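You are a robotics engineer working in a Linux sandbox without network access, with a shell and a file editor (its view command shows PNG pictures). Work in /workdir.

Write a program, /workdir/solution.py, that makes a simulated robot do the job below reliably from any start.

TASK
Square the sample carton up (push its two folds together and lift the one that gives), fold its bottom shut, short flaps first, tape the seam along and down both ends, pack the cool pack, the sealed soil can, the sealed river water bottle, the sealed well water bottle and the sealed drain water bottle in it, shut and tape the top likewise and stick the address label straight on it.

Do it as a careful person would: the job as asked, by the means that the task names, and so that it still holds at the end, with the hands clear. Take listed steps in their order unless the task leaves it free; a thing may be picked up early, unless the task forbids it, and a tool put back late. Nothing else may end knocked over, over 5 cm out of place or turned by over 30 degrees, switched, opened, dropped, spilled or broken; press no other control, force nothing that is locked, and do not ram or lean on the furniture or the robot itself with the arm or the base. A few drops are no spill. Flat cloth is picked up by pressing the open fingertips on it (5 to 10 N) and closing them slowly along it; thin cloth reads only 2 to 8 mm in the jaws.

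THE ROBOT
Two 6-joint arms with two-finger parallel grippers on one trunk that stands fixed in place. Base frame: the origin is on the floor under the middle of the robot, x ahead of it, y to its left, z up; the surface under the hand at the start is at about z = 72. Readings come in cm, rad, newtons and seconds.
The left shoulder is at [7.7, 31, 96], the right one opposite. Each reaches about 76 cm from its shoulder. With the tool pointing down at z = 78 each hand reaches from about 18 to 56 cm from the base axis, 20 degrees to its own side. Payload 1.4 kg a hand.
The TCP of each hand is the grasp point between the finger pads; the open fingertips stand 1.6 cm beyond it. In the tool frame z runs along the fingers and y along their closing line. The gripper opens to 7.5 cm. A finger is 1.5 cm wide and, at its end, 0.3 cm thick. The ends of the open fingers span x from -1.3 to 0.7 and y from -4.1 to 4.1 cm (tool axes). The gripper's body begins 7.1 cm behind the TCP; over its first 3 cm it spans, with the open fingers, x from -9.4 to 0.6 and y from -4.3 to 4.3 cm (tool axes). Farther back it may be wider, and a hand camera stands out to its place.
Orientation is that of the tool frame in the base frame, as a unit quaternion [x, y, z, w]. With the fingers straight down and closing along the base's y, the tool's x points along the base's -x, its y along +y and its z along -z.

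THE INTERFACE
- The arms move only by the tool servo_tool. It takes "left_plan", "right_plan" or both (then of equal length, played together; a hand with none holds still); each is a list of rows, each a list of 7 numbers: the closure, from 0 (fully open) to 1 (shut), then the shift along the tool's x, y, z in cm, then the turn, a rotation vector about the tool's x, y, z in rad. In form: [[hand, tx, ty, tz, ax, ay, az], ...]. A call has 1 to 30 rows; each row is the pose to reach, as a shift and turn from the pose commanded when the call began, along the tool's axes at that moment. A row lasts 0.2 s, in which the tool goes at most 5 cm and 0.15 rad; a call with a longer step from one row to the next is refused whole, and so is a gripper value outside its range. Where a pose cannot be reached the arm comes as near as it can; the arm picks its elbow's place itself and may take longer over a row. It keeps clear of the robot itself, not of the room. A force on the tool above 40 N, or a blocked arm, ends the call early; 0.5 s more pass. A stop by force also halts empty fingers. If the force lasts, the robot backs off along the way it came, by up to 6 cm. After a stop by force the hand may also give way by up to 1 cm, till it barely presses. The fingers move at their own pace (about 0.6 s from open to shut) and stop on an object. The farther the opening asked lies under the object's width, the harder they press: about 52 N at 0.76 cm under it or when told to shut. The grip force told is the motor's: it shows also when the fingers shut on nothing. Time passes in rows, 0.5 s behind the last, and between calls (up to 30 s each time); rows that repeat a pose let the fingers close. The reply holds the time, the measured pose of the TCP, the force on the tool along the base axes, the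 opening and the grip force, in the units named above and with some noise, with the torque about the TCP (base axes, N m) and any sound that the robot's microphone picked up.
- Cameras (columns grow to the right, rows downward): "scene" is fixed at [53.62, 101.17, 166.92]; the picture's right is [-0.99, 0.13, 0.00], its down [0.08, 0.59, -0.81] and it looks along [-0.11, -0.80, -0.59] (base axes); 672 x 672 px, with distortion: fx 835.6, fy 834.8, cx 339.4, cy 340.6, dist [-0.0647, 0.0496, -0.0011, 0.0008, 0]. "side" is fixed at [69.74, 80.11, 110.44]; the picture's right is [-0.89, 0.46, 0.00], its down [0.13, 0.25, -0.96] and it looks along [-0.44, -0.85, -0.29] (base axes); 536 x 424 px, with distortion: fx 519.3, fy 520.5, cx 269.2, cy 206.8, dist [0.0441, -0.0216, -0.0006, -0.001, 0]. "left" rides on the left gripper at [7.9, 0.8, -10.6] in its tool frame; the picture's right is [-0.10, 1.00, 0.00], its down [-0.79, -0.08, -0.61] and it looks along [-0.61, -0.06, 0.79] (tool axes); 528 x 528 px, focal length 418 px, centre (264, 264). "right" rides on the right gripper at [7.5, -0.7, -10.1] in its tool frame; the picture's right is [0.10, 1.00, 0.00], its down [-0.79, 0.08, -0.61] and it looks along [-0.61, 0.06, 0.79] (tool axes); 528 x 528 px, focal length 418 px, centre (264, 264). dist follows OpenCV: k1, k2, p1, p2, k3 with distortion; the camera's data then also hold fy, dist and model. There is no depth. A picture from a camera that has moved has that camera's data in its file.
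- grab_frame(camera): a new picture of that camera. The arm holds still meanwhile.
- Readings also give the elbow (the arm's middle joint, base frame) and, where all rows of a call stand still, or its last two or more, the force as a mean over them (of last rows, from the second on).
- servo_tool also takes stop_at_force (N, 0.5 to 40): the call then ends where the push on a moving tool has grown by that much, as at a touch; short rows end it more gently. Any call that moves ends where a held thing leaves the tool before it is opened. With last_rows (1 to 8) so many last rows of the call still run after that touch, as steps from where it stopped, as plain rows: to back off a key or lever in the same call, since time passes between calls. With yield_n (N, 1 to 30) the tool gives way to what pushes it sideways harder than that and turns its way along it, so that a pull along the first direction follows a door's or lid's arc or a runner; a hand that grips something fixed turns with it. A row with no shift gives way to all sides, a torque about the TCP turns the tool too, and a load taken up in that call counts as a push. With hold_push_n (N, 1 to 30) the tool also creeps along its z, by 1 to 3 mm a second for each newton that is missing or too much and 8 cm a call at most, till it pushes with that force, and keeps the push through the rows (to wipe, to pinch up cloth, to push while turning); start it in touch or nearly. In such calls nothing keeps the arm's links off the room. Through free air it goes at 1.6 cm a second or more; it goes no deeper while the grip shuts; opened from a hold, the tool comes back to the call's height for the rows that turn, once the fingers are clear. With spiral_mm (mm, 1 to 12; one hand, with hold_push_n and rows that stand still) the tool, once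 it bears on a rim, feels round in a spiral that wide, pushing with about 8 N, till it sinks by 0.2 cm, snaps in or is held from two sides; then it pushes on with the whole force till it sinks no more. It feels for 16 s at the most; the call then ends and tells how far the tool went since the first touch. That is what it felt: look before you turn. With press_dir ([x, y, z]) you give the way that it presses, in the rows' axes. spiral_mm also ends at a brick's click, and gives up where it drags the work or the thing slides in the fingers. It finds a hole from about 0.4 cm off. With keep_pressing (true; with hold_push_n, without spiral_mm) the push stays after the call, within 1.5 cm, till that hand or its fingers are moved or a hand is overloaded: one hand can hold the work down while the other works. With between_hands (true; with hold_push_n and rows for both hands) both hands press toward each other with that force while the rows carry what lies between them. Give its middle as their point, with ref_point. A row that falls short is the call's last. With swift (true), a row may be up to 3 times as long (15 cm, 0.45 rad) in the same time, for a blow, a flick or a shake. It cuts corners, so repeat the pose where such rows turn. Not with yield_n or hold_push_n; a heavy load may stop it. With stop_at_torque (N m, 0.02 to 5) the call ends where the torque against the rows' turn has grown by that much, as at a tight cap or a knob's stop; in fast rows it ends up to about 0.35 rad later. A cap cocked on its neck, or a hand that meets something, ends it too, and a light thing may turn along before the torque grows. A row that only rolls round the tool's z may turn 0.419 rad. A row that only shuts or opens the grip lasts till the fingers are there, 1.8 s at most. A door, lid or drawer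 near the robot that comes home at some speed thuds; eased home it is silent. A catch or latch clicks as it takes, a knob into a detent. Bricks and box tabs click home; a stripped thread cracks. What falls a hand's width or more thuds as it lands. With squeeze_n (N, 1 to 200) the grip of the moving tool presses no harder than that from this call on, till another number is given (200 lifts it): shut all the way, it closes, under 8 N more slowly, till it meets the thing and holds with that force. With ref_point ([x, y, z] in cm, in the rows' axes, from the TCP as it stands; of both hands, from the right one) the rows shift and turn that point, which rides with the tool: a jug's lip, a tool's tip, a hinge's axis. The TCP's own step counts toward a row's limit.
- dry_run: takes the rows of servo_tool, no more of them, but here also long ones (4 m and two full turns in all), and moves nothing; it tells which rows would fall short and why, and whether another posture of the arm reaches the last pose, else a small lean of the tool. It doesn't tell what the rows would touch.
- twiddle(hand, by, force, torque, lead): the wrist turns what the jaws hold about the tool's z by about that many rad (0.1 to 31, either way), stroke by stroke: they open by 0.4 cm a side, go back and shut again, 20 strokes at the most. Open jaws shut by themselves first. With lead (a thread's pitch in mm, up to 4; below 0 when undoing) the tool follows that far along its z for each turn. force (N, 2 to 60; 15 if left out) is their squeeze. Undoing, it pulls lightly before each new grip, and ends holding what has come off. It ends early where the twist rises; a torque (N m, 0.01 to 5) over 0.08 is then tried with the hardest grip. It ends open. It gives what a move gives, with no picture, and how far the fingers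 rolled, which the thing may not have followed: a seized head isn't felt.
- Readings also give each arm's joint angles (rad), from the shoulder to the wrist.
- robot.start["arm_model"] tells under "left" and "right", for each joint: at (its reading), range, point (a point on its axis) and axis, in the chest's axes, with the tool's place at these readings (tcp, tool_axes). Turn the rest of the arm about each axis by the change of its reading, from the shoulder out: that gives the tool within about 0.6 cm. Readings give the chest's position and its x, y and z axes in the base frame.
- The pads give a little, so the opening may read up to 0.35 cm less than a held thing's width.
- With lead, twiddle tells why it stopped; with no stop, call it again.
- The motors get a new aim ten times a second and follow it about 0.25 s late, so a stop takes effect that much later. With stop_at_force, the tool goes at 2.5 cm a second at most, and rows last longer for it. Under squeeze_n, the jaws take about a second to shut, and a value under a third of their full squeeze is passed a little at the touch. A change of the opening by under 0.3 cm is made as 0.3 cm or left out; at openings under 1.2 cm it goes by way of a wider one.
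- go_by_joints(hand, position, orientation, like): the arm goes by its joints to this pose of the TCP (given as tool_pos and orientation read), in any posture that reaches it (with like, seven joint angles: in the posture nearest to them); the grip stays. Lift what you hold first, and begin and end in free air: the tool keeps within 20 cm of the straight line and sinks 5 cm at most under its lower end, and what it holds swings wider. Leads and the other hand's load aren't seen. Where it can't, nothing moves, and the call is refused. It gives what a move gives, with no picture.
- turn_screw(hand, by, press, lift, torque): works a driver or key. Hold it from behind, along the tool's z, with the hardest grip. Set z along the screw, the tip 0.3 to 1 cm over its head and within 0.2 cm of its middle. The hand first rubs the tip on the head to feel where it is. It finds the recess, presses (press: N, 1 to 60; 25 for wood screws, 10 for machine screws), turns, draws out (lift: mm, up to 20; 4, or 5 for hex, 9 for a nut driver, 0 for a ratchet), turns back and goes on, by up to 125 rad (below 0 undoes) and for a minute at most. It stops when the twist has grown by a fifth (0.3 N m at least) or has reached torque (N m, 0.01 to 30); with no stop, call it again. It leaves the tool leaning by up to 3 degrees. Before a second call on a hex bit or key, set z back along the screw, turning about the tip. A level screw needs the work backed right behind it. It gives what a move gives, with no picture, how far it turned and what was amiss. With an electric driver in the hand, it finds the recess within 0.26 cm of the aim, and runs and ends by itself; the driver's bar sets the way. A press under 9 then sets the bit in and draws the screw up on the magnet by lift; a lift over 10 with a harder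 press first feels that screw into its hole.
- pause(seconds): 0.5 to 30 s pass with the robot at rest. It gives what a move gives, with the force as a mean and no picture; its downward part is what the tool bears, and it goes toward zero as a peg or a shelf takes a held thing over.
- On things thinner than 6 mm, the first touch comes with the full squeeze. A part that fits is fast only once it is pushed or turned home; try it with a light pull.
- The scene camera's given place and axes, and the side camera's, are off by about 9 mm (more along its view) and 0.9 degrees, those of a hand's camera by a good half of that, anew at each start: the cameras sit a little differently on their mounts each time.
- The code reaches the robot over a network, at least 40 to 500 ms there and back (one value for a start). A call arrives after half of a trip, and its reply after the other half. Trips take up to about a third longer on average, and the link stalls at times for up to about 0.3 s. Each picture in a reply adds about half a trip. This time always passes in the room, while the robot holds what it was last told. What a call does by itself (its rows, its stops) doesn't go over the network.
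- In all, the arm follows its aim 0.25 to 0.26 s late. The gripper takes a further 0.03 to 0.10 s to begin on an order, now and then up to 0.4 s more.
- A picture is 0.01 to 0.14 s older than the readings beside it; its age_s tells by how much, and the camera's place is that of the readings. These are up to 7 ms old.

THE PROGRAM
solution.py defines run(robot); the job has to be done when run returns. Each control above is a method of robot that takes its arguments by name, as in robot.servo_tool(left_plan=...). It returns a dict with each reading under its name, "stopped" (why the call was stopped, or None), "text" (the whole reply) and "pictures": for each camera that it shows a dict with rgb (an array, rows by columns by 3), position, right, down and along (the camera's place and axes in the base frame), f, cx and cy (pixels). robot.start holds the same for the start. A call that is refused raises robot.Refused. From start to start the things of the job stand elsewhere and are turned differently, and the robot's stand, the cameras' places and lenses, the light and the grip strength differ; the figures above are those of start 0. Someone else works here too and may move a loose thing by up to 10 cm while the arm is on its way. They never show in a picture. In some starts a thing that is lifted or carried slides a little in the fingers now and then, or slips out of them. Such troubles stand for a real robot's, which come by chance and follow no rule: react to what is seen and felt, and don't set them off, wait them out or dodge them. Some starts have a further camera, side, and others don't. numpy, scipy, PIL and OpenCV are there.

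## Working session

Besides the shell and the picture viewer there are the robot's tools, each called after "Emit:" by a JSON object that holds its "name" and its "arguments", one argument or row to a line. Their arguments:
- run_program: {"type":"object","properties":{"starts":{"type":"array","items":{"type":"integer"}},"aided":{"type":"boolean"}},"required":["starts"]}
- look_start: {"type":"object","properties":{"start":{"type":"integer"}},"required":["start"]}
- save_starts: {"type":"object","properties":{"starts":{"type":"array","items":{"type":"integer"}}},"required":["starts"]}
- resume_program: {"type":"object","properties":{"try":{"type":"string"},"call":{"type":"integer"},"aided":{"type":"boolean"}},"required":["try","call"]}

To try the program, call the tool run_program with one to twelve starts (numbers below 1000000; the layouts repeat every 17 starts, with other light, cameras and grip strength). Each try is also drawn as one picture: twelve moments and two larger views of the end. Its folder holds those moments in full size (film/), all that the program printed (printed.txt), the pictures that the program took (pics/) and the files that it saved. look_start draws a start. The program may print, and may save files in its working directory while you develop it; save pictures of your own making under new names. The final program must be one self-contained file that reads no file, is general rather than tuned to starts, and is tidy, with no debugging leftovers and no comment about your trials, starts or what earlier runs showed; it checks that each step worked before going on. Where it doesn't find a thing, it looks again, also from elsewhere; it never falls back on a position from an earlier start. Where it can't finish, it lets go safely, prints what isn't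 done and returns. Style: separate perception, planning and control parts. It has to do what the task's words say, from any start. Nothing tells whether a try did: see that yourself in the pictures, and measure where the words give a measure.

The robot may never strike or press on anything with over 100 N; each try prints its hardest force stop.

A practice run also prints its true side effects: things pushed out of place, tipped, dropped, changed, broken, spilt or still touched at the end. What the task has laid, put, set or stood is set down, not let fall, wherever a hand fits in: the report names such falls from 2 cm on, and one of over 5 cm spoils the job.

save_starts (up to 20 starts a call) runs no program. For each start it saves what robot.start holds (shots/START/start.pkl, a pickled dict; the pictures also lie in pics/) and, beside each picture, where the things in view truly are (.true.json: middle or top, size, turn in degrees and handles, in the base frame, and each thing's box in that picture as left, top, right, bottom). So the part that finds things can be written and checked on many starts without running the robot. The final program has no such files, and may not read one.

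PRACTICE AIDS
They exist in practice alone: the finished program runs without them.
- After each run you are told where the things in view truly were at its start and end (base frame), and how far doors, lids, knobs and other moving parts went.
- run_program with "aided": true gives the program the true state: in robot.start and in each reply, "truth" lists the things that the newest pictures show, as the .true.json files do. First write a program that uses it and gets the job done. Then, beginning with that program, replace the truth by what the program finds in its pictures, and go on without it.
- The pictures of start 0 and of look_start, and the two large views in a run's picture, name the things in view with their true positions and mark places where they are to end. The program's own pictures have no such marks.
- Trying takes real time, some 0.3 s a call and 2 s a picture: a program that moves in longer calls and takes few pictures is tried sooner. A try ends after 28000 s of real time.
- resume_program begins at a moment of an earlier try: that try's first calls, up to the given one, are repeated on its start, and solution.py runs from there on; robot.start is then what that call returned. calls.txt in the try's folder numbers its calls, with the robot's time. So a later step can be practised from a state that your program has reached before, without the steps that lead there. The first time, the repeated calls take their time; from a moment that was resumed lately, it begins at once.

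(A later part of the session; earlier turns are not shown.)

```bash
cd /workdir; sed -n '/#306/,$p' runs/096_start0/log.txt | cut -c1-150 | sed 's/ F[-0-9,]*//g; s/g0.0//g' | grep -v approach; cat src/k_*.py
```

```text
#306 swing:2775 L 32,-5,84 e-0.1,-0.1,0.3 a1  | R 46,-25,84 e-0.2,0.0,-0.2 a0  
#307 swing:2776 L 32,-5,84 e-0.2,-0.4,0.4 a1  | R 46,-25,84 e-0.4,0.2,0.1 a1  
#308 swing:2779 L 35,-3,90 e0.4,-0.2,0.3 a2  | R 48,-23,90 e-0.2,0.1,0.1 a0  
   T [40.7, -13.7, 93.6] yaw -55 tilt 149 |
#309 swing:2779 L 36,-1,85 e0.1,-0.3,0.6 a1  | R 48,-23,85 e-0.2,0.2,0.0 a1  
   T [42.6, -11.7, 89.4] yaw -58 tilt 176 |
#310 swing:2780 L 36,-1,84 e0.2,-0.4,1.0 a2  | R 48,-23,84 e0.1,0.2,0.4 a1  
   T [43.1, -11.6, 88.5] yaw -58 tilt 180 |
#311 swing:2781 L 36,-1,84 e-0.0,-0.1,0.4 a1  | R 48,-23,84 e-0.1,0.2,0.1 a1  
#312 swing:2783 L 34,2,84 e-0.1,0.2,0.1 a0  | R 50,-26,84 e0.2,-0.1,0.6 a1  
#314 look_at:2172 R 24,-20,108 e0.1,0.1,0.1 a1 g7.5 
#322 swing:2773 L 33,-1,79 e0.2,0.0,0.3 a1  | R 47,-25,79 e0.1,0.3,-0.3 a1  
#323 swing:2774 L 33,-1,79 e0.1,0.2,-0.2 a1  | R 47,-25,79 e-0.0,-0.0,-0.2 a0  
#324 swing:2775 L 34,-3,79 e0.2,0.2,-0.1 a0  | R 46,-24,79 e-0.0,-0.0,-0.1 a0  
#325 swing:2776 L 34,-3,79 e0.4,-0.1,-0.0 a1  | R 46,-24,79 e-0.3,0.4,0.2 a1  
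   T [43.0, -11.2, 88.5] yaw -60 tilt 180 |
#326 swing:2779 L 34,-3,84 e0.4,-0.2,0.4 a1  | R 46,-24,84 e-0.0,0.4,0.3 a1  
   T [41.7, -11.9, 89.0] yaw -61 tilt 178 |
#327 swing:2779 L 35,-2,82 e0.6,-0.2,0.6 a2  | R 47,-23,82 e-0.1,0.3,0.6 a1  
   T [42.4, -11.8, 88.5] yaw -60 tilt 180 |
#328 swing:2780 L 35,-2,81 e0.6,-0.3,0.5 a1  | R 47,-23,81 e0.0,0.3,0.8 a1  
#329 swing:2781 L 35,-2,81 e0.4,-0.2,0.2 a1  | R 47,-23,81 e0.1,0.2,0.4 a0  
#330 swing:2783 L 33,2,81 e-0.1,0.2,-0.3 a1  | R 49,-27,81 e0.4,-0.0,0.4 a1  
#332 look_at:2172 R 37,-22,110 e0.2,-0.0,0.1 a1 g7.5 
#341 swing:2773 L 32,-2,79 e0.0,-0.1,0.0 a1  | R 45,-26,79 e-0.4,0.1,-0.4 a1  
#342 swing:2774 R 45,-26,79 e-0.2,0.1,-0.3 a0  
#343 swing:2775 L 33,-4,79 e-0.0,-0.0,-0.0 a0  | R 45,-25,79 e-0.2,-0.0,-0.3 a0  
#344 swing:2776 L 33,-4,79 e0.1,-0.2,-0.0 a1  | R 45,-25,79 e-0.4,0.5,-0.0 a1  
   T [42.6, -11.7, 88.5] yaw -62 tilt 180 |
#345 swing:2779 L 33,-4,84 e0.4,-0.3,0.4 a2  | R 44,-25,84 e-0.1,0.4,0.3 a1  
   T [42.8, -12.0, 88.5] yaw -62 tilt 180 |
#346 swing:2779 L 35,-2,82 e0.5,-0.3,0.5 a2  | R 47,-23,82 e-0.1,0.3,0.6 a1  
   T [43.5, -11.3, 88.5] yaw -61 tilt 180 |
#347 swing:2780 L 35,-2,81 e0.4,-0.3,0.4 a2  | R 47,-23,81 e-0.1,0.4,0.6 a1  
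#348 swing:2781 L 35,-2,81 e0.4,-0.2,0.1 a2  | R 47,-23,81 e0.1,0.3,0.3 a1  
#349 swing:2783 L 33,2,81 e0.1,0.2,-0.4 a0  | R 49,-27,81 e0.3,-0.0,0.2 a1  
#351 look_at:2172 R 37,-23,111 e0.3,0.2,0.1 a1 g7.5 
#352 look_at:2172 R 35,-22,111 e0.2,0.2,0.0 a1 g7.5 
#362 swing:2773 L 33,-2,79 e0.0,-0.0,0.0 a0  | R 46,-26,79 e-0.3,0.3,-0.4 a1  
#363 swing:2774 R 46,-26,79 e0.1,0.2,0.3 a0  
#364 swing:2775 L 34,-3,79 e0.0,-0.2,-0.0 a0  | R 45,-24,79 e-0.3,-0.0,-0.1 a0  
#365 swing:2776 L 34,-3,79 e0.1,-0.3,-0.1 a1  | R 45,-24,79 e-0.3,0.4,0.3 a1  
#366 swing:2779 L 34,-3,84 e0.3,-0.4,0.5 a2  | R 45,-24,84 e-0.1,0.3,0.1 a1  
   T [43.8, -11.4, 89.0] yaw -62 tilt 176 |
#367 swing:2779 L 35,-2,82 e0.3,-0.6,0.6 a2  | R 47,-23,82 e0.1,0.2,0.8 a1  
   T [44.6, -10.7, 88.5] yaw -59 tilt 180 |
#368 swing:2780 L 35,-2,81 e0.3,-0.5,0.4 a2  | R 47,-23,81 e0.2,0.3,0.9 a1  
#369 swing:2781 L 35,-2,81 e0.3,-0.4,0.1 a1  | R 47,-23,81 e0.1,0.2,0.5 a1  
#370 swing:2783 L 33,2,81 e-0.1,0.1,-0.3 a0  | R 49,-27,81 e0.3,-0.0,0.6 a1  
#372 look_at:2172 R 34,-21,109 e0.2,0.2,0.1 a1 g7.5 
#373 look_at:2172 R 33,-21,109 e0.2,0.1,0.1 a1 g7.5 
#383 swing:2773 L 34,-1,79 e-0.2,-0.1,0.2 a0  | R 48,-25,79 e-0.5,-0.1,-0.5 a1  
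#384 swing:2774 R 48,-25,79 e-0.0,0.0,-0.2 a0  
#385 swing:2775 L 35,-3,79 e-0.1,-0.3,0.2 a0  | R 47,-24,79 e0.1,0.1,-0.3 a0  
#386 swing:2776 L 35,-3,79 e-0.0,-0.4,0.2 a1  | R 47,-24,79 e-0.2,0.5,0.2 a1  
#387 swing:2779 L 35,-3,84 e0.3,-0.4,0.7 a2  | R 47,-24,84 e0.2,0.5,0.1 a1  
#388 swing:2779 L 35,-2,82 e0.3,-0.6,0.9 a2  | R 47,-23,82 e0.2,0.3,1.0 a1  
   T [44.9, -10.5, 88.5] yaw -59 tilt 180 |
#389 swing:2780 L 35,-2,81 e0.1,-0.4,0.6 a2  | R 47,-23,81 e-0.1,0.4,0.6 a1  
#390 swing:2781 L 35,-2,81 e-0.3,-0.1,-0.0 a0  | R 47,-23,81 e0.1,0.4,0.2 a1  
   T [44.7, -10.2, 88.5] yaw -60 tilt 180 |
#391 swing:2783 L 33,2,81 e-0.1,-0.0,-0.1 a0  | R 49,-27,81 e0.6,-0.1,0.5 a1  
#393 look_at:2172 R 35,-23,108 e0.3,0.1,-0.1 a0 g7.5 
#394 look_at:2172 R 33,-23,108 e0.2,0.1,-0.1 a1 g7.5 
ABORT  ile "/workdir/dev/todo.py", line 37, in turn
    def turn(): j.find_box(2,2); boxerr(); j.turn_over(); snap(); boxerr()
                                           ~~~~~~~~~~~^^
 ile "/workdir/dev/sol.py", line 2759, in turn_over
    raise Setback('the carton does not turn over')
sol.Setback: the carton does not turn over

== checkpoint 396 end t=985

class Packer(Worker):
    """Moving the items about."""

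    def take_item(self, carry):
        """Pick an item up. Returns False if it no longer stands where the carry was planned for."""
        hands, item, hand = self.hands, carry.item, carry.hand
        self.park(OTHER[hand])
        self.travel(hand, carry.pick().raised(HOVER[0]).backed(HOVER[1]))
        place = sight(item, self.eyes.take(hand))
        if place is None:
            self.find(item)
            return False
        moved, item.place = place.distance(item.place), place
        if moved > 2:
            return False
        grip = carry.pick()
        hands.move(1.5, **{hand: [grip.raised(HOVER[0] / 2).backed(HOVER[1] / 2), grip]})
        hands.settle(hand)
        hands.grip(hand, 0)
        if abs(hands.gap(hand) - item.width) > 0.7:
            raise Setback(f'the {item.name} is not in the fingers')
        hands.loads[hand] = item_load(item, grip)
        hands.move(1.5, **{hand: grip.raised(9).opened(0)})
        return True

    def set_item(self, carry, in_box):
        hands, item, hand, end = self.hands, carry.item, carry.hand, carry.setting().opened(0)
        inward = (self.world.carton.place.origin - carry.foot) * [0.14, 0.14, 0]
        way = [end.raised(19).shifted(inward), end.raised(10).shifted(inward), end.raised(5)] if in_box else [end.raised(9)]
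        self.travel(hand, way[0], without=(item,))
        hands.move(**{hand: way + [end.raised(1.2)]})
        hands.settle(hand)
        if hands.gap(hand) < item.width - 0.8:
            raise Setback(f'the {item.name} has slipped out')
        hands.move(CREEP, **{hand: end.raised(-0.4)})
        hands.loads[hand] = Load()
        item.place = Place(*carry.foot[:2], carry.set_head - carry.turned)
        item.place.origin[2] = carry.foot[2]
        gap = item.width + (1.2 if in_box else GRIP_SLACK)
        hands.move(**{hand: end})
        hands.grip(hand, gap)
        away = way[::-1] if in_box else [end.raised(HOVER[0]).backed(HOVER[1])]
        hands.move(2.5, **{hand: [target.opened(gap) for target in away]})

    def bring(self, item, goal_for, zone=NO_SPHERES, pinned=()):
        """Bring an item to a goal, by way of another spot if need be; items in the way are moved first."""
        world = self.world
        for _ in range(8):
            goal = goal_for(item)
            carry = plan_bringing(world, self.arms, item, goal, pinned)
            if carry is None:
                break
            blockers = carry.blockers(world, self.arms)
            if blockers and len(pinned) < 2:
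                self.put_aside(blockers[0], np.vstack([zone, carry.sweep(self.arms)]), (*pinned, item))
                continue
            if self.take_item(carry):
                self.set_item(carry, goal.in_box and carry.final)
                if carry.final:
                    return
        raise Setback(f'no way to move the {item.name}')

    def put_aside(self, item, zone, pinned=()):
        box = Box(self.work, 90).upright().solids()
        self.bring(item, lambda _: table_goal(self.world, self.arms, item, zone, item.place.origin, box), zone, pinned)

    def clear(self, zone):
        """Move all items out of the spheres that the work needs."""
        for _ in range(8):
            for item in in_the_way(self.world, zone)[:1]:
                self.put_aside(item, zone)

    def pack(self):
        world = self.world
        while world.items:
            item = world.items[0]
            self.bring(item, lambda _: box_goal(world, self.arms, item))
            world.packed.append(world.items.pop(0))
```

```bash
cd /workdir; ls; wc -l src/*.py; cat dev/todo.py
```

```text
dev
pics
runs
shots
solution.py
src
start0
tmp
   220 src/a_geometry.py
   129 src/b_robot.py
   249 src/b_things.py
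   204 src/c_control.py
   430 src/d_perception.py
   171 src/e_planning.py
   303 src/f_motions.py
    75 src/g_gun.py
   178 src/g_layout.py
   136 src/h_items.py
   196 src/j_worker.py
    80 src/k_items.py
   113 src/l_erect.py
   130 src/m_fold.py
   127 src/n_tape.py
    49 src/o_turn.py
     4 src/z_job.py
  2794 total
from devrun import *
def step(j,name,fn):
    if name in j.did: return
    fn(); j.did.append(name); checkpoint(name)
def things(j): print('   off',*[f'{t.name[:5]}{off(t)}' for t in j.world.things() if isinstance(t,Thing)])
def main(j):
    w=j.world
    if not hasattr(j,'did'): j.did=['survey'] if w.table else []; w.packed=[]; w.items[0].reach=3.2; [setattr(i,'reach',0) for i in w.items[1:]]; j.__dict__.pop('pictures',0); w.gun_home=None; j.work=None
    step(j,'survey',j.survey)
    def gun(): print('staged',j.stage_gun(),w.gun.place.numbers,w.gun_home.numbers); things(j)
    step(j,'gun',gun)
    def plan(): j.flat,j.work,j.zone=plan_layout(w,j.arms); print('F',j.flat.moved(8).numbers,'W',j.work.numbers); j.clear(j.zone); j.park(*HANDS); snap(); things(j)
    step(j,'clear',plan)
    def slide(): j.slide_flat(j.flat); things(j); print(j.scores['carton'])
    step(j,'slide',slide)
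    def square(): S.watch=True; j.square_up(); j.find_box(15,3); boxerr()
    step(j,'square',square)
    def stand(): j.stand_up(); j.find_box(15,8); boxerr()
    step(j,'stand',stand)
    def hold(): j.hold_square(); snap(); boxerr()
    step(j,'hold',hold)
    S.watch=True
    def shorts(): j.fold_first_shorts(); j.find_box(4,10); boxerr()
    step(j,'shorts',shorts)
    def longs(): j.fold_longs(); j.find_box(2,10); boxerr()
    step(j,'longs',longs)
    def gun2(): print('staged',j.stage_gun(),w.gun.place.numbers); things(j)
    step(j,'gun2',gun2)
    def shut(): j.shut_longs(); snap(); j.find_box(2,2,(RIGHT,)); boxerr()
    step(j,'shut',shut)
    def take(): j.take_gun(); snap(); things(j)
    step(j,'take',take)
    def tape(): j.tape_seam(); snap(); things(j)
    step(j,'tape',tape)
    def lay(): j.lay_gun(); j.park(*HANDS); snap(); things(j)
    step(j,'lay',lay)
    def turn(): j.find_box(2,2); boxerr(); j.turn_over(); snap(); boxerr()
    step(j,'turn',turn)
```

```bash
cd /workdir; cat src/o_turn.py src/l_erect.py
```

```text
class Turner(Taper):
    """Turning the carton over between both hands."""

    SQUEEZE, CARTON_WEIGHT = 5.0, 1.0

    def turn_over(self):
        """Quarter turns about its length bring the carton from its flaps onto its shut bottom."""
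        for _ in range(5):
            box = self.world.carton
            if not box.lying and not box.on_flaps:
                return
            felt = self.swing(box)
            seen = self.find_box(1, 2, or_else=[box])
            if seen.lying and felt.lying and seen.place.distance(felt.place) < 2:
                self.world.carton = felt
        raise Setback('the carton does not turn over')

    def swing(self, box):
        """One quarter turn, which ends at the work place. Returns the box as the hands expect it."""
        hands, standing = self.hands, Box(box.place, 90)
        styles = {hand: self.style(TURN_OVER[hand], standing, work=swing_of(standing)) for hand in HANDS}

        def clamp(place, stop, off=0.0, squeeze=0.0, lift=0.0):
            return {hand: pivot(place, hand, *stop, *styles[hand]).shifted(sign * off * place.u)
                    .pushing(lift * Z - sign * squeeze * place.u) for hand, sign in OUTWARD.items()}

        start, top, end = quarter_turn(box)
        self.approach(**clamp(box.place, start, off=4.5))
        self.confirm_box(*HANDS)
        hands.move(1.2, **clamp(box.place, start, off=1.5))
        hands.settle(*HANDS, within=0.3)
        hands.move(CREEP, **clamp(box.place, start))
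        hands.move(ramp=0.7, **clamp(box.place, start, squeeze=self.SQUEEZE))
        for place, stop in ((box.place, top), (self.work, np.add(end, (0, 1)))):
            self.check_clamp()
            hands.move(0.5, 3, rest=3, **clamp(place, stop, squeeze=self.SQUEEZE, lift=self.CARTON_WEIGHT / 2))
        hands.move(CREEP, **clamp(self.work, np.add(end, (0, -0.3)), squeeze=self.SQUEEZE))
        hands.move(ramp=0.7, **clamp(self.work, end))
        lag = sum(map(hands.lag, HANDS)) / 2
        hands.move(0.8, **clamp(self.work, end, off=4.5))
        self.world.carton = after_quarter_turn(box.at(self.work.moved(v=lag @ self.work.v)))
        return self.world.carton

    def check_clamp(self):
        lag = self.hands.lag(RIGHT) - self.hands.lag(LEFT)
        if abs(lag @ self.world.carton.place.u) > 2.5 or norm(lag) > 4:
            raise Setback('the carton is not between the hands')

class Erector(Packer):
    """From the flat carton to the square tube, standing bottom up."""

    def style(self, motion, subject, **conditions):
        """The best style for a motion among the things as they stand."""
        solids = self.world.solids(self.world.carton)
        (style,), (room,) = motion.rate(self.arms[motion.hand], subject, solids, **conditions)
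        if room < -1:
            raise Setback('no room for the hand')
        return style

    def way(self, motion, subject, **conditions):
        return motion.way(subject, *self.style(motion, subject, **conditions))

    def slide_flat(self, goal):
        """Slide the flat carton to a place under a fingertip of each hand."""
        hands, world, flat = self.hands, self.world, self.world.carton
        for _ in range(5):
            if flat.place.moved(8).distance(goal.moved(8)) < 1.2 and abs(wrap(flat.place.yaw - goal.yaw)) < 4:
                return
            path, ways = slide_path(world, goal), None
            for count in (9, 5) if path else ():
                ways = ways or plan_slide(world, self.arms, path[:count], world.solids(flat))
            if not ways:
                raise Setback('no way to slide the carton')
            self.approach(**{hand: way[0].raised(5) for hand, way in ways.items()})
            self.confirm(flat, *HANDS)
            hands.move(**{hand: way[0].raised(1.2) for hand, way in ways.items()})
            hands.move(CREEP, ramp=0.7, **{hand: [way[0], way[0].pushing(-4 * Z)] for hand, way in ways.items()})
            hands.move(1.2, **{hand: [b.pushing(2.2 * unit(b.pos - a.pos + 1e-6) - 4 * Z) for a, b in zip(way, way[1:])]
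                               for hand, way in ways.items()})
            hands.move(**{hand: [way[-1], way[-1].raised(7)] for hand, way in ways.items()})
            flat.place = path[len(ways[LEFT]) - 1]
            self.find(flat)

    def pop_open(self, flat, start):
        """Press the right fold against the left fingertip and lift it. Returns the carton's place if it gave.

        Only a push near the seam between the two layers opens the carton; a lower one clamps it shut.
        """
        hands = self.hands
        hands.skim(RIGHT, start, -8 * flat.u)
        touch = Target.tip(hands.pose(RIGHT).point(), start.rot)
        flat, lifted = flat.moved(flat.local(touch.point())[0] - 0.2 - FLAT_ENDS[1]), touch.raised(2.5)
        hands.move(0.5, right=[touch.pushing(-3 * flat.u), lifted.pushing(-5 * flat.u)])
        if hands.lag(RIGHT) @ flat.u > -1.2:
            hands.move(0.6, right=[lifted.pushing(-16 * flat.u), prising(flat, 22, start.rot),
                                           prising(flat, 38, start.rot)])
            if norm(hands.pose(RIGHT).point() - flat.at(FLAT_ENDS[0])) < 38.1:
                return flat
            hands.move(0.6, right=[lifted.pushing(-3 * flat.u), touch.pushing(-3 * flat.u)])
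        else:
            hands.move(0.6, right=lifted.shifted(2 * flat.u))
        hands.move(0.6, right=touch.shifted(2 * flat.u + 0.5 * Z))
        return None

    def square_up(self):
        """Push the flat carton's folds together and lift the right one, till the tube stays open."""
        hands, flat = self.hands, self.world.carton.place
        stop, lift = self.way(STOP_FOLD, flat), self.way(LIFT_FOLD, flat)
        self.approach(left=stop[0], right=lift[0])
        self.confirm(self.world.carton, *HANDS)
        hands.move(1.0, left=stop[1].raised(1.3), right=lift[1].raised(1.3))
        hands.move(CREEP, left=stop[1].raised(-0.6), right=lift[1].raised(-0.6))
        floor, rot = hands.pose(RIGHT).point()[2], lift[0].rot
        hands.move(CREEP, left=stop[1].shifted(hands.lag(LEFT) - 0.9 * Z), right=lift[1].raised(floor - TABLE_Z + 1.2))
        for height in (0.84, 0.98, 0.7, 0.9, 0.6):
            opened = self.pop_open(flat, Target.tip([*hands.targets[RIGHT].point()[:2], floor + height], rot))
            if opened:
                break
        else:
            raise Setback('the fold does not give')
        self.world.carton = Box(opened, TUBE_SHEAR, lying=True)
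        hands.move(1.0, right=[prising(opened, angle, rot) for angle in range(50, 111, 15)])
        back = [(angle, 15.9) for angle in range(100, 49, -10)] + [(42, 17.5), (40, 21)]
        hands.move(1.0, right=[Target.tip(fold_arc(opened, *stop), rot) for stop in back])
        hands.move(left=[stop[1].raised(2), stop[0].raised(8).shifted(-3 * flat.u)],
                   right=Target.tip(fold_arc(opened, 45, 27), rot))

    def stand_up(self):
        """Lift the lying tube by a bottom flap and stand it on its top flaps at the work place."""
        hands, lying = self.hands, self.world.carton
        _, hand, (dip, skew, roll), standing = plan_raising(self.world, self.arms, lying, self.work,
                                                            self.world.solids(lying))
        fork, foot = fork_flap(lying, dip, skew, roll), lying_like(standing)
        self.approach(**{hand: fork[0]})
        self.confirm_box(hand)
        hands.move(1.2, **{hand: fork[1:]})
        hands.grip(hand, 0)
        if hands.gap(hand) < 0.12:
            raise Setback('the flap is not in the fingers')
        hands.move(1.5, 5, **{hand: carry_tube(lying, standing, skew, roll)})
        hands.grip(hand, 2.0)
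        upright = raised_flap(foot, 88, 72, skew, roll).opened(3.5)
        hands.move(1.0, **{hand: [upright, upright.raised(FORK_DEPTH + 3)]})
        self.world.carton = standing

    def hold_square(self):
        """Pinch both short flaps, shear the tube far beyond square and hold it square at the work place."""
        hands, box = self.hands, self.world.carton
        self.approach(**{hand: pinch_end(box, hand).opened(5).raised(6) for hand in HANDS})
        self.confirm_box(*HANDS)
        hands.move(1.2, **{hand: pinch_end(box, hand).opened(5) for hand in HANDS})
        hands.move(rest=4, **{hand: pinch_end(box, hand) for hand in HANDS})
        if min(map(hands.gap, HANDS)) < 0.12:
            raise Setback('a short flap is not in the fingers')
        stages = [box.at(box.place.toward(self.work, 0.5), (box.shear + 90) / 2)] + [
            box.at(self.work.moved(yaw=yaw), shear) for yaw, shear in ((0, 90), (-26, 144), (-4, 98), (0, 92))]
        hands.move(1.2, 5, **{hand: [pinch_end(stage, hand) for stage in stages] for hand in HANDS})
        lag = sum(map(hands.lag, HANDS)) / 2
        self.world.carton = box.at(self.work.moved(v=0.7 * lag @ self.work.v), 90)
```

```bash
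cd /workdir; cat src/a_geometry.py src/b_things.py
```

```text
"""Erect, tape, pack, close and label the sample carton with two soft arms.

The program has five parts: geometry, models (robot and things), control, perception and planning,
followed by the job itself. Lengths are in cm and forces in N. Joint angles are in rad, all other
angles in degrees.
"""
import itertools
import math
from functools import partial

import cv2
import numpy as np
from scipy.optimize import least_squares
from scipy.sparse.csgraph import dijkstra
from scipy.spatial.transform import Rotation

# =====================================================================================================
# Geometry
# =====================================================================================================

X, Y, Z = np.eye(3)
ZERO = np.zeros(3)
TABLE_Z = 72.0
LEFT, RIGHT = 'left', 'right'
HANDS = (LEFT, RIGHT)
OTHER = {LEFT: RIGHT, RIGHT: LEFT}


class Setback(Exception):
    """A step did not work out."""


def norm(v):
    return np.linalg.norm(v, axis=-1)


def unit(v):
    v = np.asarray(v, float)
    return v / norm(v)[..., None]


def sin(degrees):
    return np.sin(np.radians(degrees))


def cos(degrees):
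    return np.cos(np.radians(degrees))


def wrap(degrees, period=360):
    return (degrees + period / 2) % period - period / 2


def heading(degrees):
    """The level unit vector of a compass direction."""
    return np.stack([cos(degrees), sin(degrees), 0 * cos(degrees)], -1)


def bearing(v):
    return np.degrees(np.arctan2(v[..., 1], v[..., 0]))


def spin(axis, radians):
    """Rotation matrices about coordinate axis 0, 1 or 2, for any array of angles."""
    c, s = np.cos(radians), np.sin(radians)
    i, j = (axis + 1) % 3, (axis + 2) % 3
    out = np.zeros(np.shape(radians) + (3, 3))
    out[..., axis, axis] = 1
    out[..., i, i], out[..., i, j], out[..., j, i], out[..., j, j] = c, -s, s, c
    return out


def turn(axis, degrees):
    return from_rotvec(np.asarray(axis, float) * math.radians(degrees))


def from_rotvec(v):
    return Rotation.from_rotvec(v).as_matrix()


def to_rotvec(rot):
    return Rotation.from_matrix(rot).as_rotvec()


def apply(rot, v):
    return (rot @ np.asarray(v, float)[..., None])[..., 0]


def aim(head, dip, roll=0):
    """Tool orientation: fingers point to `head`, `dip` below level; unrolled, they close level."""
    return spin(2, np.radians(head)) @ spin(1, np.radians(90 + np.asarray(dip))) @ spin(2, np.radians(roll))


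def grid(*axes):
    return np.array(list(itertools.product(*axes)), float)


class Place:
    """A position and direction on the table, with level axes u and v."""

    def __init__(self, x=0.0, y=0.0, yaw=0.0):
        self.origin = np.array([x, y, TABLE_Z], float)
        self.yaw = float(yaw)
        self.rot = spin(2, math.radians(yaw))
        self.u, self.v = self.rot[:, 0], self.rot[:, 1]

    @property
    def numbers(self):
        return np.array([*self.origin[:2], self.yaw])

    def at(self, u, v=0.0, height=0.0):
        return self.origin + u * self.u + v * self.v + height * Z

    def world(self, points):
        return self.origin + np.asarray(points, float) @ self.rot.T

    def local(self, points):
        return (np.asarray(points, float) - self.origin) @ self.rot

    def aim(self, head, dip, roll=0):
        return aim(self.yaw + head, dip, roll)

    def moved(self, u=0.0, v=0.0, yaw=0.0):
        return Place(*self.at(u, v)[:2], self.yaw + yaw)

    def toward(self, other, share):
        step = other.numbers - self.numbers
        return Place(*(self.numbers + share * np.array([step[0], step[1], wrap(step[2])])))

    def distance(self, other):
        return float(norm(self.origin - other.origin))


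class Solid:
    """A block, whose upright edges may be rounded by `radius`; an obstacle for the arms."""

    def __init__(self, centre, half, rot=np.eye(3), radius=0.0):
        self.centre, self.half = np.array(centre, float), np.array(half, float)
        self.rot, self.radius = rot, radius

    @classmethod
    def on(cls, place, us, vs, heights, radius=0.0):
        """The block that spans these ranges in a place's axes."""
        spans = np.array([us, vs, heights], float)
        return cls(place.world(spans.mean(1)), np.ptp(spans, axis=1) / 2, place.rot, radius)

    @classmethod
    def post(cls, x, y, radius, bottom, top):
        return cls([x, y, (bottom + top) / 2], [0, 0, (top - bottom) / 2], radius=radius)

    def distance(self, points):
        d = np.abs((points - self.centre) @ self.rot) - self.half
        a, b, up = d[..., 0], d[..., 1], d[..., 2]
        out = np.hypot(np.maximum(a, 0), np.maximum(b, 0)) + np.minimum(np.maximum(a, b), 0) - self.radius
        return np.hypot(np.maximum(out, 0), np.maximum(up, 0)) + np.minimum(np.maximum(out, up), 0)


def clearance(centres, radii, solids):
    """Least distance of sets of spheres (..., n, 3) from the solids."""
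    least = np.full(centres.shape[:-2], 99.0)
    for solid in solids:
        least = np.minimum(least, (solid.distance(centres) - radii).min(-1))
    return least


def separation(centres, radii, other_centres, other_radii):
    """Least distance between two sets of spheres."""
    squares = ((centres ** 2).sum(-1)[..., :, None] + (other_centres ** 2).sum(-1)[..., None, :]
               - 2 * centres @ np.swapaxes(other_centres, -1, -2))
    return (np.sqrt(np.maximum(squares, 0)) - radii[:, None] - other_radii).min((-1, -2))


TIP = np.array([0.1, 0.0, 1.6])          # the shut fingertips in the tool frame


class Target:
    """A pose of the TCP with the finger gap (None: as it is) and the wrench to exert there."""

    def __init__(self, pos, rot, gap=None, wrench=np.zeros(6)):
        self.pos, self.rot, self.gap, self.wrench = np.array(pos, float), rot, gap, wrench

    @classmethod
    def tip(cls, point, rot, gap=None, offset=TIP):
        """The pose that brings a point of the tool, by default the fingertips, to `point`."""
        return cls(np.asarray(point, float) - rot @ offset, rot, gap)

    def point(self, offset=TIP):
        return self.pos + self.rot @ offset

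    def shifted(self, shift):
        return Target(self.pos + shift, self.rot, self.gap, self.wrench)

    def raised(self, height):
        return self.shifted(height * Z)

    def backed(self, distance):
        return self.shifted(-distance * self.rot[:, 2])

    def opened(self, gap):
        return Target(self.pos, self.rot, gap, self.wrench)

    def slack(self):
        return Target(self.pos, self.rot, self.gap)

    def pushing(self, force, moment=ZERO, at=TIP):
        """The same pose, exerting `force` at a point of the tool and `moment` (N m)."""
        return Target(self.pos, self.rot, self.gap, np.r_[force, np.cross(self.rot @ at / 100, force) + moment])

    def carried(self, source, goal):
        """This pose after what it holds has gone from one place to another."""
        change = goal.rot @ source.rot.T
        wrench = np.r_[change @ self.wrench[:3], change @ self.wrench[3:]]
        return Target(goal.world(source.local(self.pos)), change @ self.rot, self.gap, wrench)

    def toward(self, other, share):
        rot = self.rot @ from_rotvec(share * to_rotvec(self.rot.T @ other.rot))
        return Target(self.pos + share * (other.pos - self.pos), rot, self.gap + share * (other.gap - self.gap),
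                      self.wrench + share * (other.wrench - self.wrench))


# =====================================================================================================
# Models of the things
# =====================================================================================================

# Classes of pixels. HIDDEN is whatever the robot covers or the picture doesn't hold.
PLAIN, TABLE, CARD, RED, GREEN, BLUE, AZURE, DARK, PALE, HIDDEN = range(10)
SEEN, DULL = frozenset(range(HIDDEN)), frozenset((PLAIN, DARK))
CORNERS = grid(*[(-1, 1)] * 3)


def cuboid(us, vs, heights):
    return grid(us, vs, heights)


def drum(u, v, radius, heights):
    rim = radius * heading(np.arange(0, 360, 22.5)) + [u, v, 0]
    return np.vstack([rim + height * Z for height in heights])


def patch(us, vs, height, step=2.0):
    return grid(*(np.linspace(*span, 1 + math.ceil(np.ptp(span) / step)) for span in (us, vs)), [height])


def ring(u, v, radii, height):
    return np.vstack([radius * heading(np.arange(0, 360, 45) + 22.5 * i) + [u, v, height]
                      for i, radius in enumerate(radii)])


def border(us, vs, height, step=3.0):
    return np.vstack([patch(us, (v, v), height, step) for v in vs] + [patch((u, u), vs, height, step) for u in us])


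class Thing:
    """A rigid thing on the table.

    pattern: groups of (points, the classes seen there), by which it is searched for.
    outlines: (convex pieces, their classes, the classes beside them), by which it is measured.
    blocks: (u range, v range, heights, rounding) that it fills.
    period: the turn that brings it onto itself; 0 if it is round.
    """

    def __init__(self, name, pattern, outlines, blocks, period):
        self.name, self.pattern, self.outlines, self.blocks, self.period = name, pattern, outlines, blocks, period
        self.radius = max(math.hypot(np.abs(us).max(), np.abs(vs).max()) + extra for us, vs, _, extra in blocks)
        self.place = None

    def solids(self, place=None):
        return [Solid.on(place or self.place, *block) for block in self.blocks]


class Item(Thing):
    """A thing to pack; the fingertips take it `grip_height` over its foot, where it is `width` wide."""

    def __init__(self, name, pattern, outlines, block, period, width, grip_height, weight):
        super().__init__(name, pattern, outlines, [block], period)
        self.width, self.grip_height, self.weight = width, grip_height, weight
        self.height, self.reach = block[2][1], max(0, block[0][1] - width / 2)


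def make_bottle(name, colour):
    pattern = [(ring(0, 0, (0.5, 1.0), 7.2), {colour}), (ring(0, 0, (2.9, 3.4), 7.2), SEEN - {colour})]
    outlines = [([drum(0, 0, 1.53, (6.15, 7.6))], {colour}, SEEN - {colour, DARK})]
    return Item(name, pattern, outlines, ((0, 0), (0, 0), (0, 7.6), 1.95), 0, 3.0, 6.1, 0.8)


def make_can():
    pattern = [(ring(0, 0, (0.8, 1.5, 2.1), 3.2), {PALE}), (ring(0, 0, (4.0, 4.6), 3.2), {TABLE})]
    outlines = [([drum(0, 0, 2.7, (0, 3.2))], SEEN - {TABLE}, {TABLE})]
    return Item('soil can', pattern, outlines, ((0, 0), (0, 0), (0, 3.2), 2.7), 0, 5.4, 1.0, 1.0)


def make_cool_pack():
    pattern = [(patch((-4, 4), (-1.9, 1.9), 2.4, 1.3), {AZURE}),
               (border((-6.2, 6.2), (-3.9, 3.9), 2.0), SEEN - {AZURE})]
    outlines = [([cuboid((-4.7, 4.7), (-2.3, 2.3), (0, 2.4)), cuboid((-4.9, 4.9), (-2.6, 2.6), (0.5, 1.9))],
                 {AZURE}, {TABLE})]
    return Item('cool pack', pattern, outlines, ((-5.8, 5.8), (-2.6, 2.6), (0, 2.4), 0), 180, 5.2, 0.5, 1.3)


class Table:
    """The table top. A wall stands behind it, and other furniture may stand at its sides."""

    def __init__(self, place, half):
        self.place, self.half = place, half

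    def inset(self, points):
        """How far points lie within the top's edges."""
        return (self.half - np.abs(self.place.local(points)[..., :2])).min(-1)

    def surroundings(self):
        depth, width = self.half
        return [Solid.on(self.place, (depth + 3, depth + 60), (-200, 200), (-70, 150))] + [
            Solid.on(self.place, (8 - depth, depth + 3), (side * (width + 9), side * (width + 90)), (-70, 14))
            for side in (-1, 1)]


class Leaflet(Thing):
    """The instruction card; it faces along -v and leans back."""

    WIDTH, FOOT, HEIGHT, LEAN = 21.0, 9.65, 26.5, 30

    def __init__(self):
        def face(us, height):
            v = height * sin(self.LEAN) / cos(self.LEAN) - self.FOOT
            return patch(us, (v, v), height, 4.0)

        across = -self.WIDTH, self.WIDTH
        pattern = [(face((-19, 19), height), {PALE, CARD, PLAIN}) for height in (2.0, 10.0, 20.0)] + [
            (patch((-19, 19), (-11.5, -11.5), 0.0, 4.0), {TABLE}),
            (np.vstack([patch((u, u), (-10, 2), 0.0, 3.0) for u in (-23, 23)]), {TABLE})]
        pieces = [np.vstack([face(across, height)[[0, -1]] for height in (0, self.HEIGHT)]),
                  cuboid(across, (-self.FOOT, self.FOOT), (0.2,))]
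        super().__init__('leaflet', pattern, [(pieces, {PALE, PLAIN}, {TABLE})],
                         [(across, (-self.FOOT, self.FOOT), (0, 0.4), 0), (across, (2, 7), (0, 19), 0)], 360)

    def solids(self, place=None):
        place, slope = place or self.place, self.HEIGHT / cos(self.LEAN) / 2
        rot = place.rot @ spin(0, math.radians(-self.LEAN))
        face = Solid(place.at(0, -self.FOOT) + rot @ [0, 0.3, slope], [self.WIDTH, 0.3, slope], rot)
        return super().solids(place) + [face]


LABEL_HEIGHT, LABEL_LENGTH = 7.5, 11.4


def make_feeder():
    """The feeder, placed by its label: the label's free end points along -v."""
    pattern = [(patch((-3, 3), (-5, 3), LABEL_HEIGHT), {PALE}),
               (patch((-3, 3), (4.7, 4.7), LABEL_HEIGHT), {BLUE, AZURE}),
               (np.vstack([patch((u, u), (0, 7), LABEL_HEIGHT) for u in (-4.9, 4.9)]), DULL),
               (patch((-3, 3), (7.2, 7.2), LABEL_HEIGHT), DULL)]
    outlines = [([cuboid((-3.8, 3.8), (-5.7, 5.7), (LABEL_HEIGHT,))], {PALE, BLUE, AZURE}, DULL | {TABLE})]
    return Thing('address label', pattern, outlines, [((-6, 6), (-3.3, 8.5), (0, 7.5), 0)], 360)


GUN_MID = 2.9                                                       # height of the lying gun's middle plane
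ROLLER, ROLL = np.array([14.15, -5.05, 0.0]), np.array([3.3, 0.9, 0.0])
ROLLER_RADIUS = 1.2
GUN_SPHERES = np.array(
    [[u, -1.7, 0, 1.9] for u in (-14, -11, -8, -5)]
    + [[*(ROLL + 3.2 * heading(angle) + side * Z), 2.3] for angle in range(0, 360, 45) for side in (-1, 1)]
    + [[u, v, side, 1.5] for u, v in (ROLLER[:2], (12.8, -3.2), (10.5, -3)) for side in (-1.6, 1.6)])


def make_gun():
    """The tape gun on its side; u runs from the handle to the head."""
    pattern = [(ring(*ROLL[:2], (1.5, 3.0), 5.3), {RED}), (ring(*ROLL[:2], (4.5, 4.7), 5.3), {CARD}),
               (patch((-14, -4.5), (-1.7, -1.7), 4.2, 1.0), {RED}), (ring(*ROLLER[:2], (0.5,), 5.0), DULL),
               (np.vstack([ring(*ROLLER[:2], (2.6,), 4.0)[[0, 6, 7]], ring(*ROLL[:2], (7.0,), 4.0)[1:4]]), {TABLE})]
    outlines = [([drum(*ROLL[:2], 3.75, (5.3,))], {RED}, {CARD}),
                ([cuboid((-15.2, -3.5), (-2.7, -0.7), (1.5, 4.3))], {RED}, {TABLE}),
                ([drum(*ROLL[:2], 5.35, (0.5, 5.3))], {CARD}, {TABLE}),
                ([drum(*ROLLER[:2], ROLLER_RADIUS, (0.4, 5.4))], DULL, {TABLE, PALE})]
    blocks = [((-15.4, -2), (-2.8, -0.6), (0, 4.5), 0), ((3.3, 3.3), (0.9, 0.9), (0, 5.8), 5.35),
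              ((8, 15.4), (-6.3, -1.5), (0, 5.6), 0)]
    return Thing('tape gun', pattern, outlines, blocks, 360)


HALF_LENGTH, HALF_WIDTH, BOARD = 11.7, 8.18, 0.36                   # of the walls' middle planes
FLAP, LONG_HINGE, SHORT_HINGE = 8.05, 5.07, 4.7                     # hinges: from the walls' middle
FLAT_ENDS, FLAT_SIDE = (-11.55, 27.6), LONG_HINGE + FLAP


def make_flat_carton():
    """The flat carton, placed by its lower long wall: folds at u = FLAT_ENDS, bottom flaps along -v."""
    inner = (FLAT_ENDS[0] + 1.5, FLAT_ENDS[1] - 1.5), (1.5 - FLAT_SIDE, FLAT_SIDE - 1.5)
    outer = (FLAT_ENDS[0] - 1.5, FLAT_ENDS[1] + 1.5), (-1.5 - FLAT_SIDE, FLAT_SIDE + 1.5)
    pattern = [(border(*inner, 1.0, 4.0), {CARD}), (border(*outer, 0.5, 4.0), SEEN - {CARD})]
    pieces = [cuboid(FLAT_ENDS, (-LONG_HINGE, LONG_HINGE), (0, 0.7)),
              cuboid((-11.3, 11.3), (-FLAT_SIDE, FLAT_SIDE), (0, 0.36)),
              cuboid((4.7, 27.3), (-FLAT_SIDE, FLAT_SIDE), (0.9, 1.25)),
              cuboid((-11.3, 27.3), (-12.75, 12.75), (0.4, 0.8))]
    blocks = [(FLAT_ENDS, (-FLAT_SIDE, FLAT_SIDE), (0, 1.3), 0)]
    return Thing('carton', pattern, [(pieces, {CARD}, {TABLE, PLAIN, PALE})], blocks, 360)


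RIGHT_END, FAR_SIDE, LEFT_END, NEAR_SIDE = SIDES = (0, 90, 180, 270)        # the walls, by the way they face


def panel(middle, along, normal, rise, low, high):
    """A sheet of board that reaches `along` to both sides and from low to high in the direction `rise`."""
    return Solid(middle + (low + high) / 2 * rise, [norm(along), BOARD / 2, (high - low) / 2],
                 np.array([unit(along), normal, rise]).T)


class Box:
    """The opened carton. It lies on a long wall, stands on its lower flaps or stands on its shut bottom."""

    name = 'carton'

    def __init__(self, place, shear, lying=False, on_flaps=True):
        self.place, self.shear, self.lying, self.on_flaps = place, shear, lying, on_flaps
        self.angles = dict.fromkeys(SIDES, 0.0)                     # of the upper flaps; 90 is shut

    @property
    def middle(self):
        """The height of the walls' middle."""
        return FLAT_SIDE if self.on_flaps else LONG_HINGE + BOARD / 2

    @property
    def top(self):
        """The height of the upper face when it is shut."""
        return self.middle + LONG_HINGE + BOARD / 2

    @property
    def numbers(self):
        return np.array([*self.place.numbers, self.shear, *self.angles.values()])

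    def like(self, numbers):
        box = Box(Place(*numbers[:3]), numbers[3], self.lying, self.on_flaps)
        box.angles = dict(zip(SIDES, numbers[4:]))
        return box

    def at(self, place=None, shear=None, angles=None):
        return self.like([*(place or self.place).numbers, shear or self.shear, *(angles or self.angles.values())])

    def upright(self):
        return Box(self.place, self.shear, on_flaps=False)

    def panels(self):
        """The walls, with the lower flaps, and the upper flaps."""
        a, b, panels = HALF_LENGTH * X, HALF_WIDTH * heading(self.shear), []
        for side, middle, along in zip(SIDES, (a, b, -a, -b), (b, -a, -b, a)):
            hinge, out, angle = LONG_HINGE if side % 180 else SHORT_HINGE, np.cross(unit(along), Z), self.angles[side]
            panels += [panel(middle, along, out, Z, -hinge - (FLAP if self.on_flaps else BOARD / 2), hinge),
                       panel(middle + hinge * Z, along - 0.35 * unit(along), cos(angle) * out + sin(angle) * Z,
                             cos(angle) * Z - sin(angle) * out, 0, FLAP)]
        if not self.on_flaps:
            panels.append(panel(-LONG_HINGE * Z, a, Z, Y, -HALF_WIDTH, HALF_WIDTH))
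        rot = self.place.rot @ spin(0, math.pi / 2 * self.lying)
        centre = self.place.origin + (rot @ b + BOARD / 2 * Z if self.lying else self.middle * Z)
        return [Solid(centre + rot @ solid.centre, solid.half, rot @ solid.rot) for solid in panels]

    def pieces(self):
        return [solid.centre + (CORNERS * solid.half) @ solid.rot.T for solid in self.panels()]

    def solids(self):
        corners = self.place.local(np.vstack(self.pieces()))
        return [Solid.on(self.place, *np.c_[corners.min(0), corners.max(0)])]

    def on_flap(self, side, angle, radius, along=0.0, proud=0.0):
        """A point on an upper flap at this angle, and the way that folds the flap further."""
        out = heading(self.place.yaw + side)
        half, hinge = (HALF_WIDTH, LONG_HINGE) if side % 180 else (HALF_LENGTH, SHORT_HINGE)
        push = -cos(angle) * out - sin(angle) * Z
        return (self.place.at(0, 0, self.middle + hinge) + half * out + along * np.cross(Z, out)
                + radius * (cos(angle) * Z - sin(angle) * out) - proud * push), push
```

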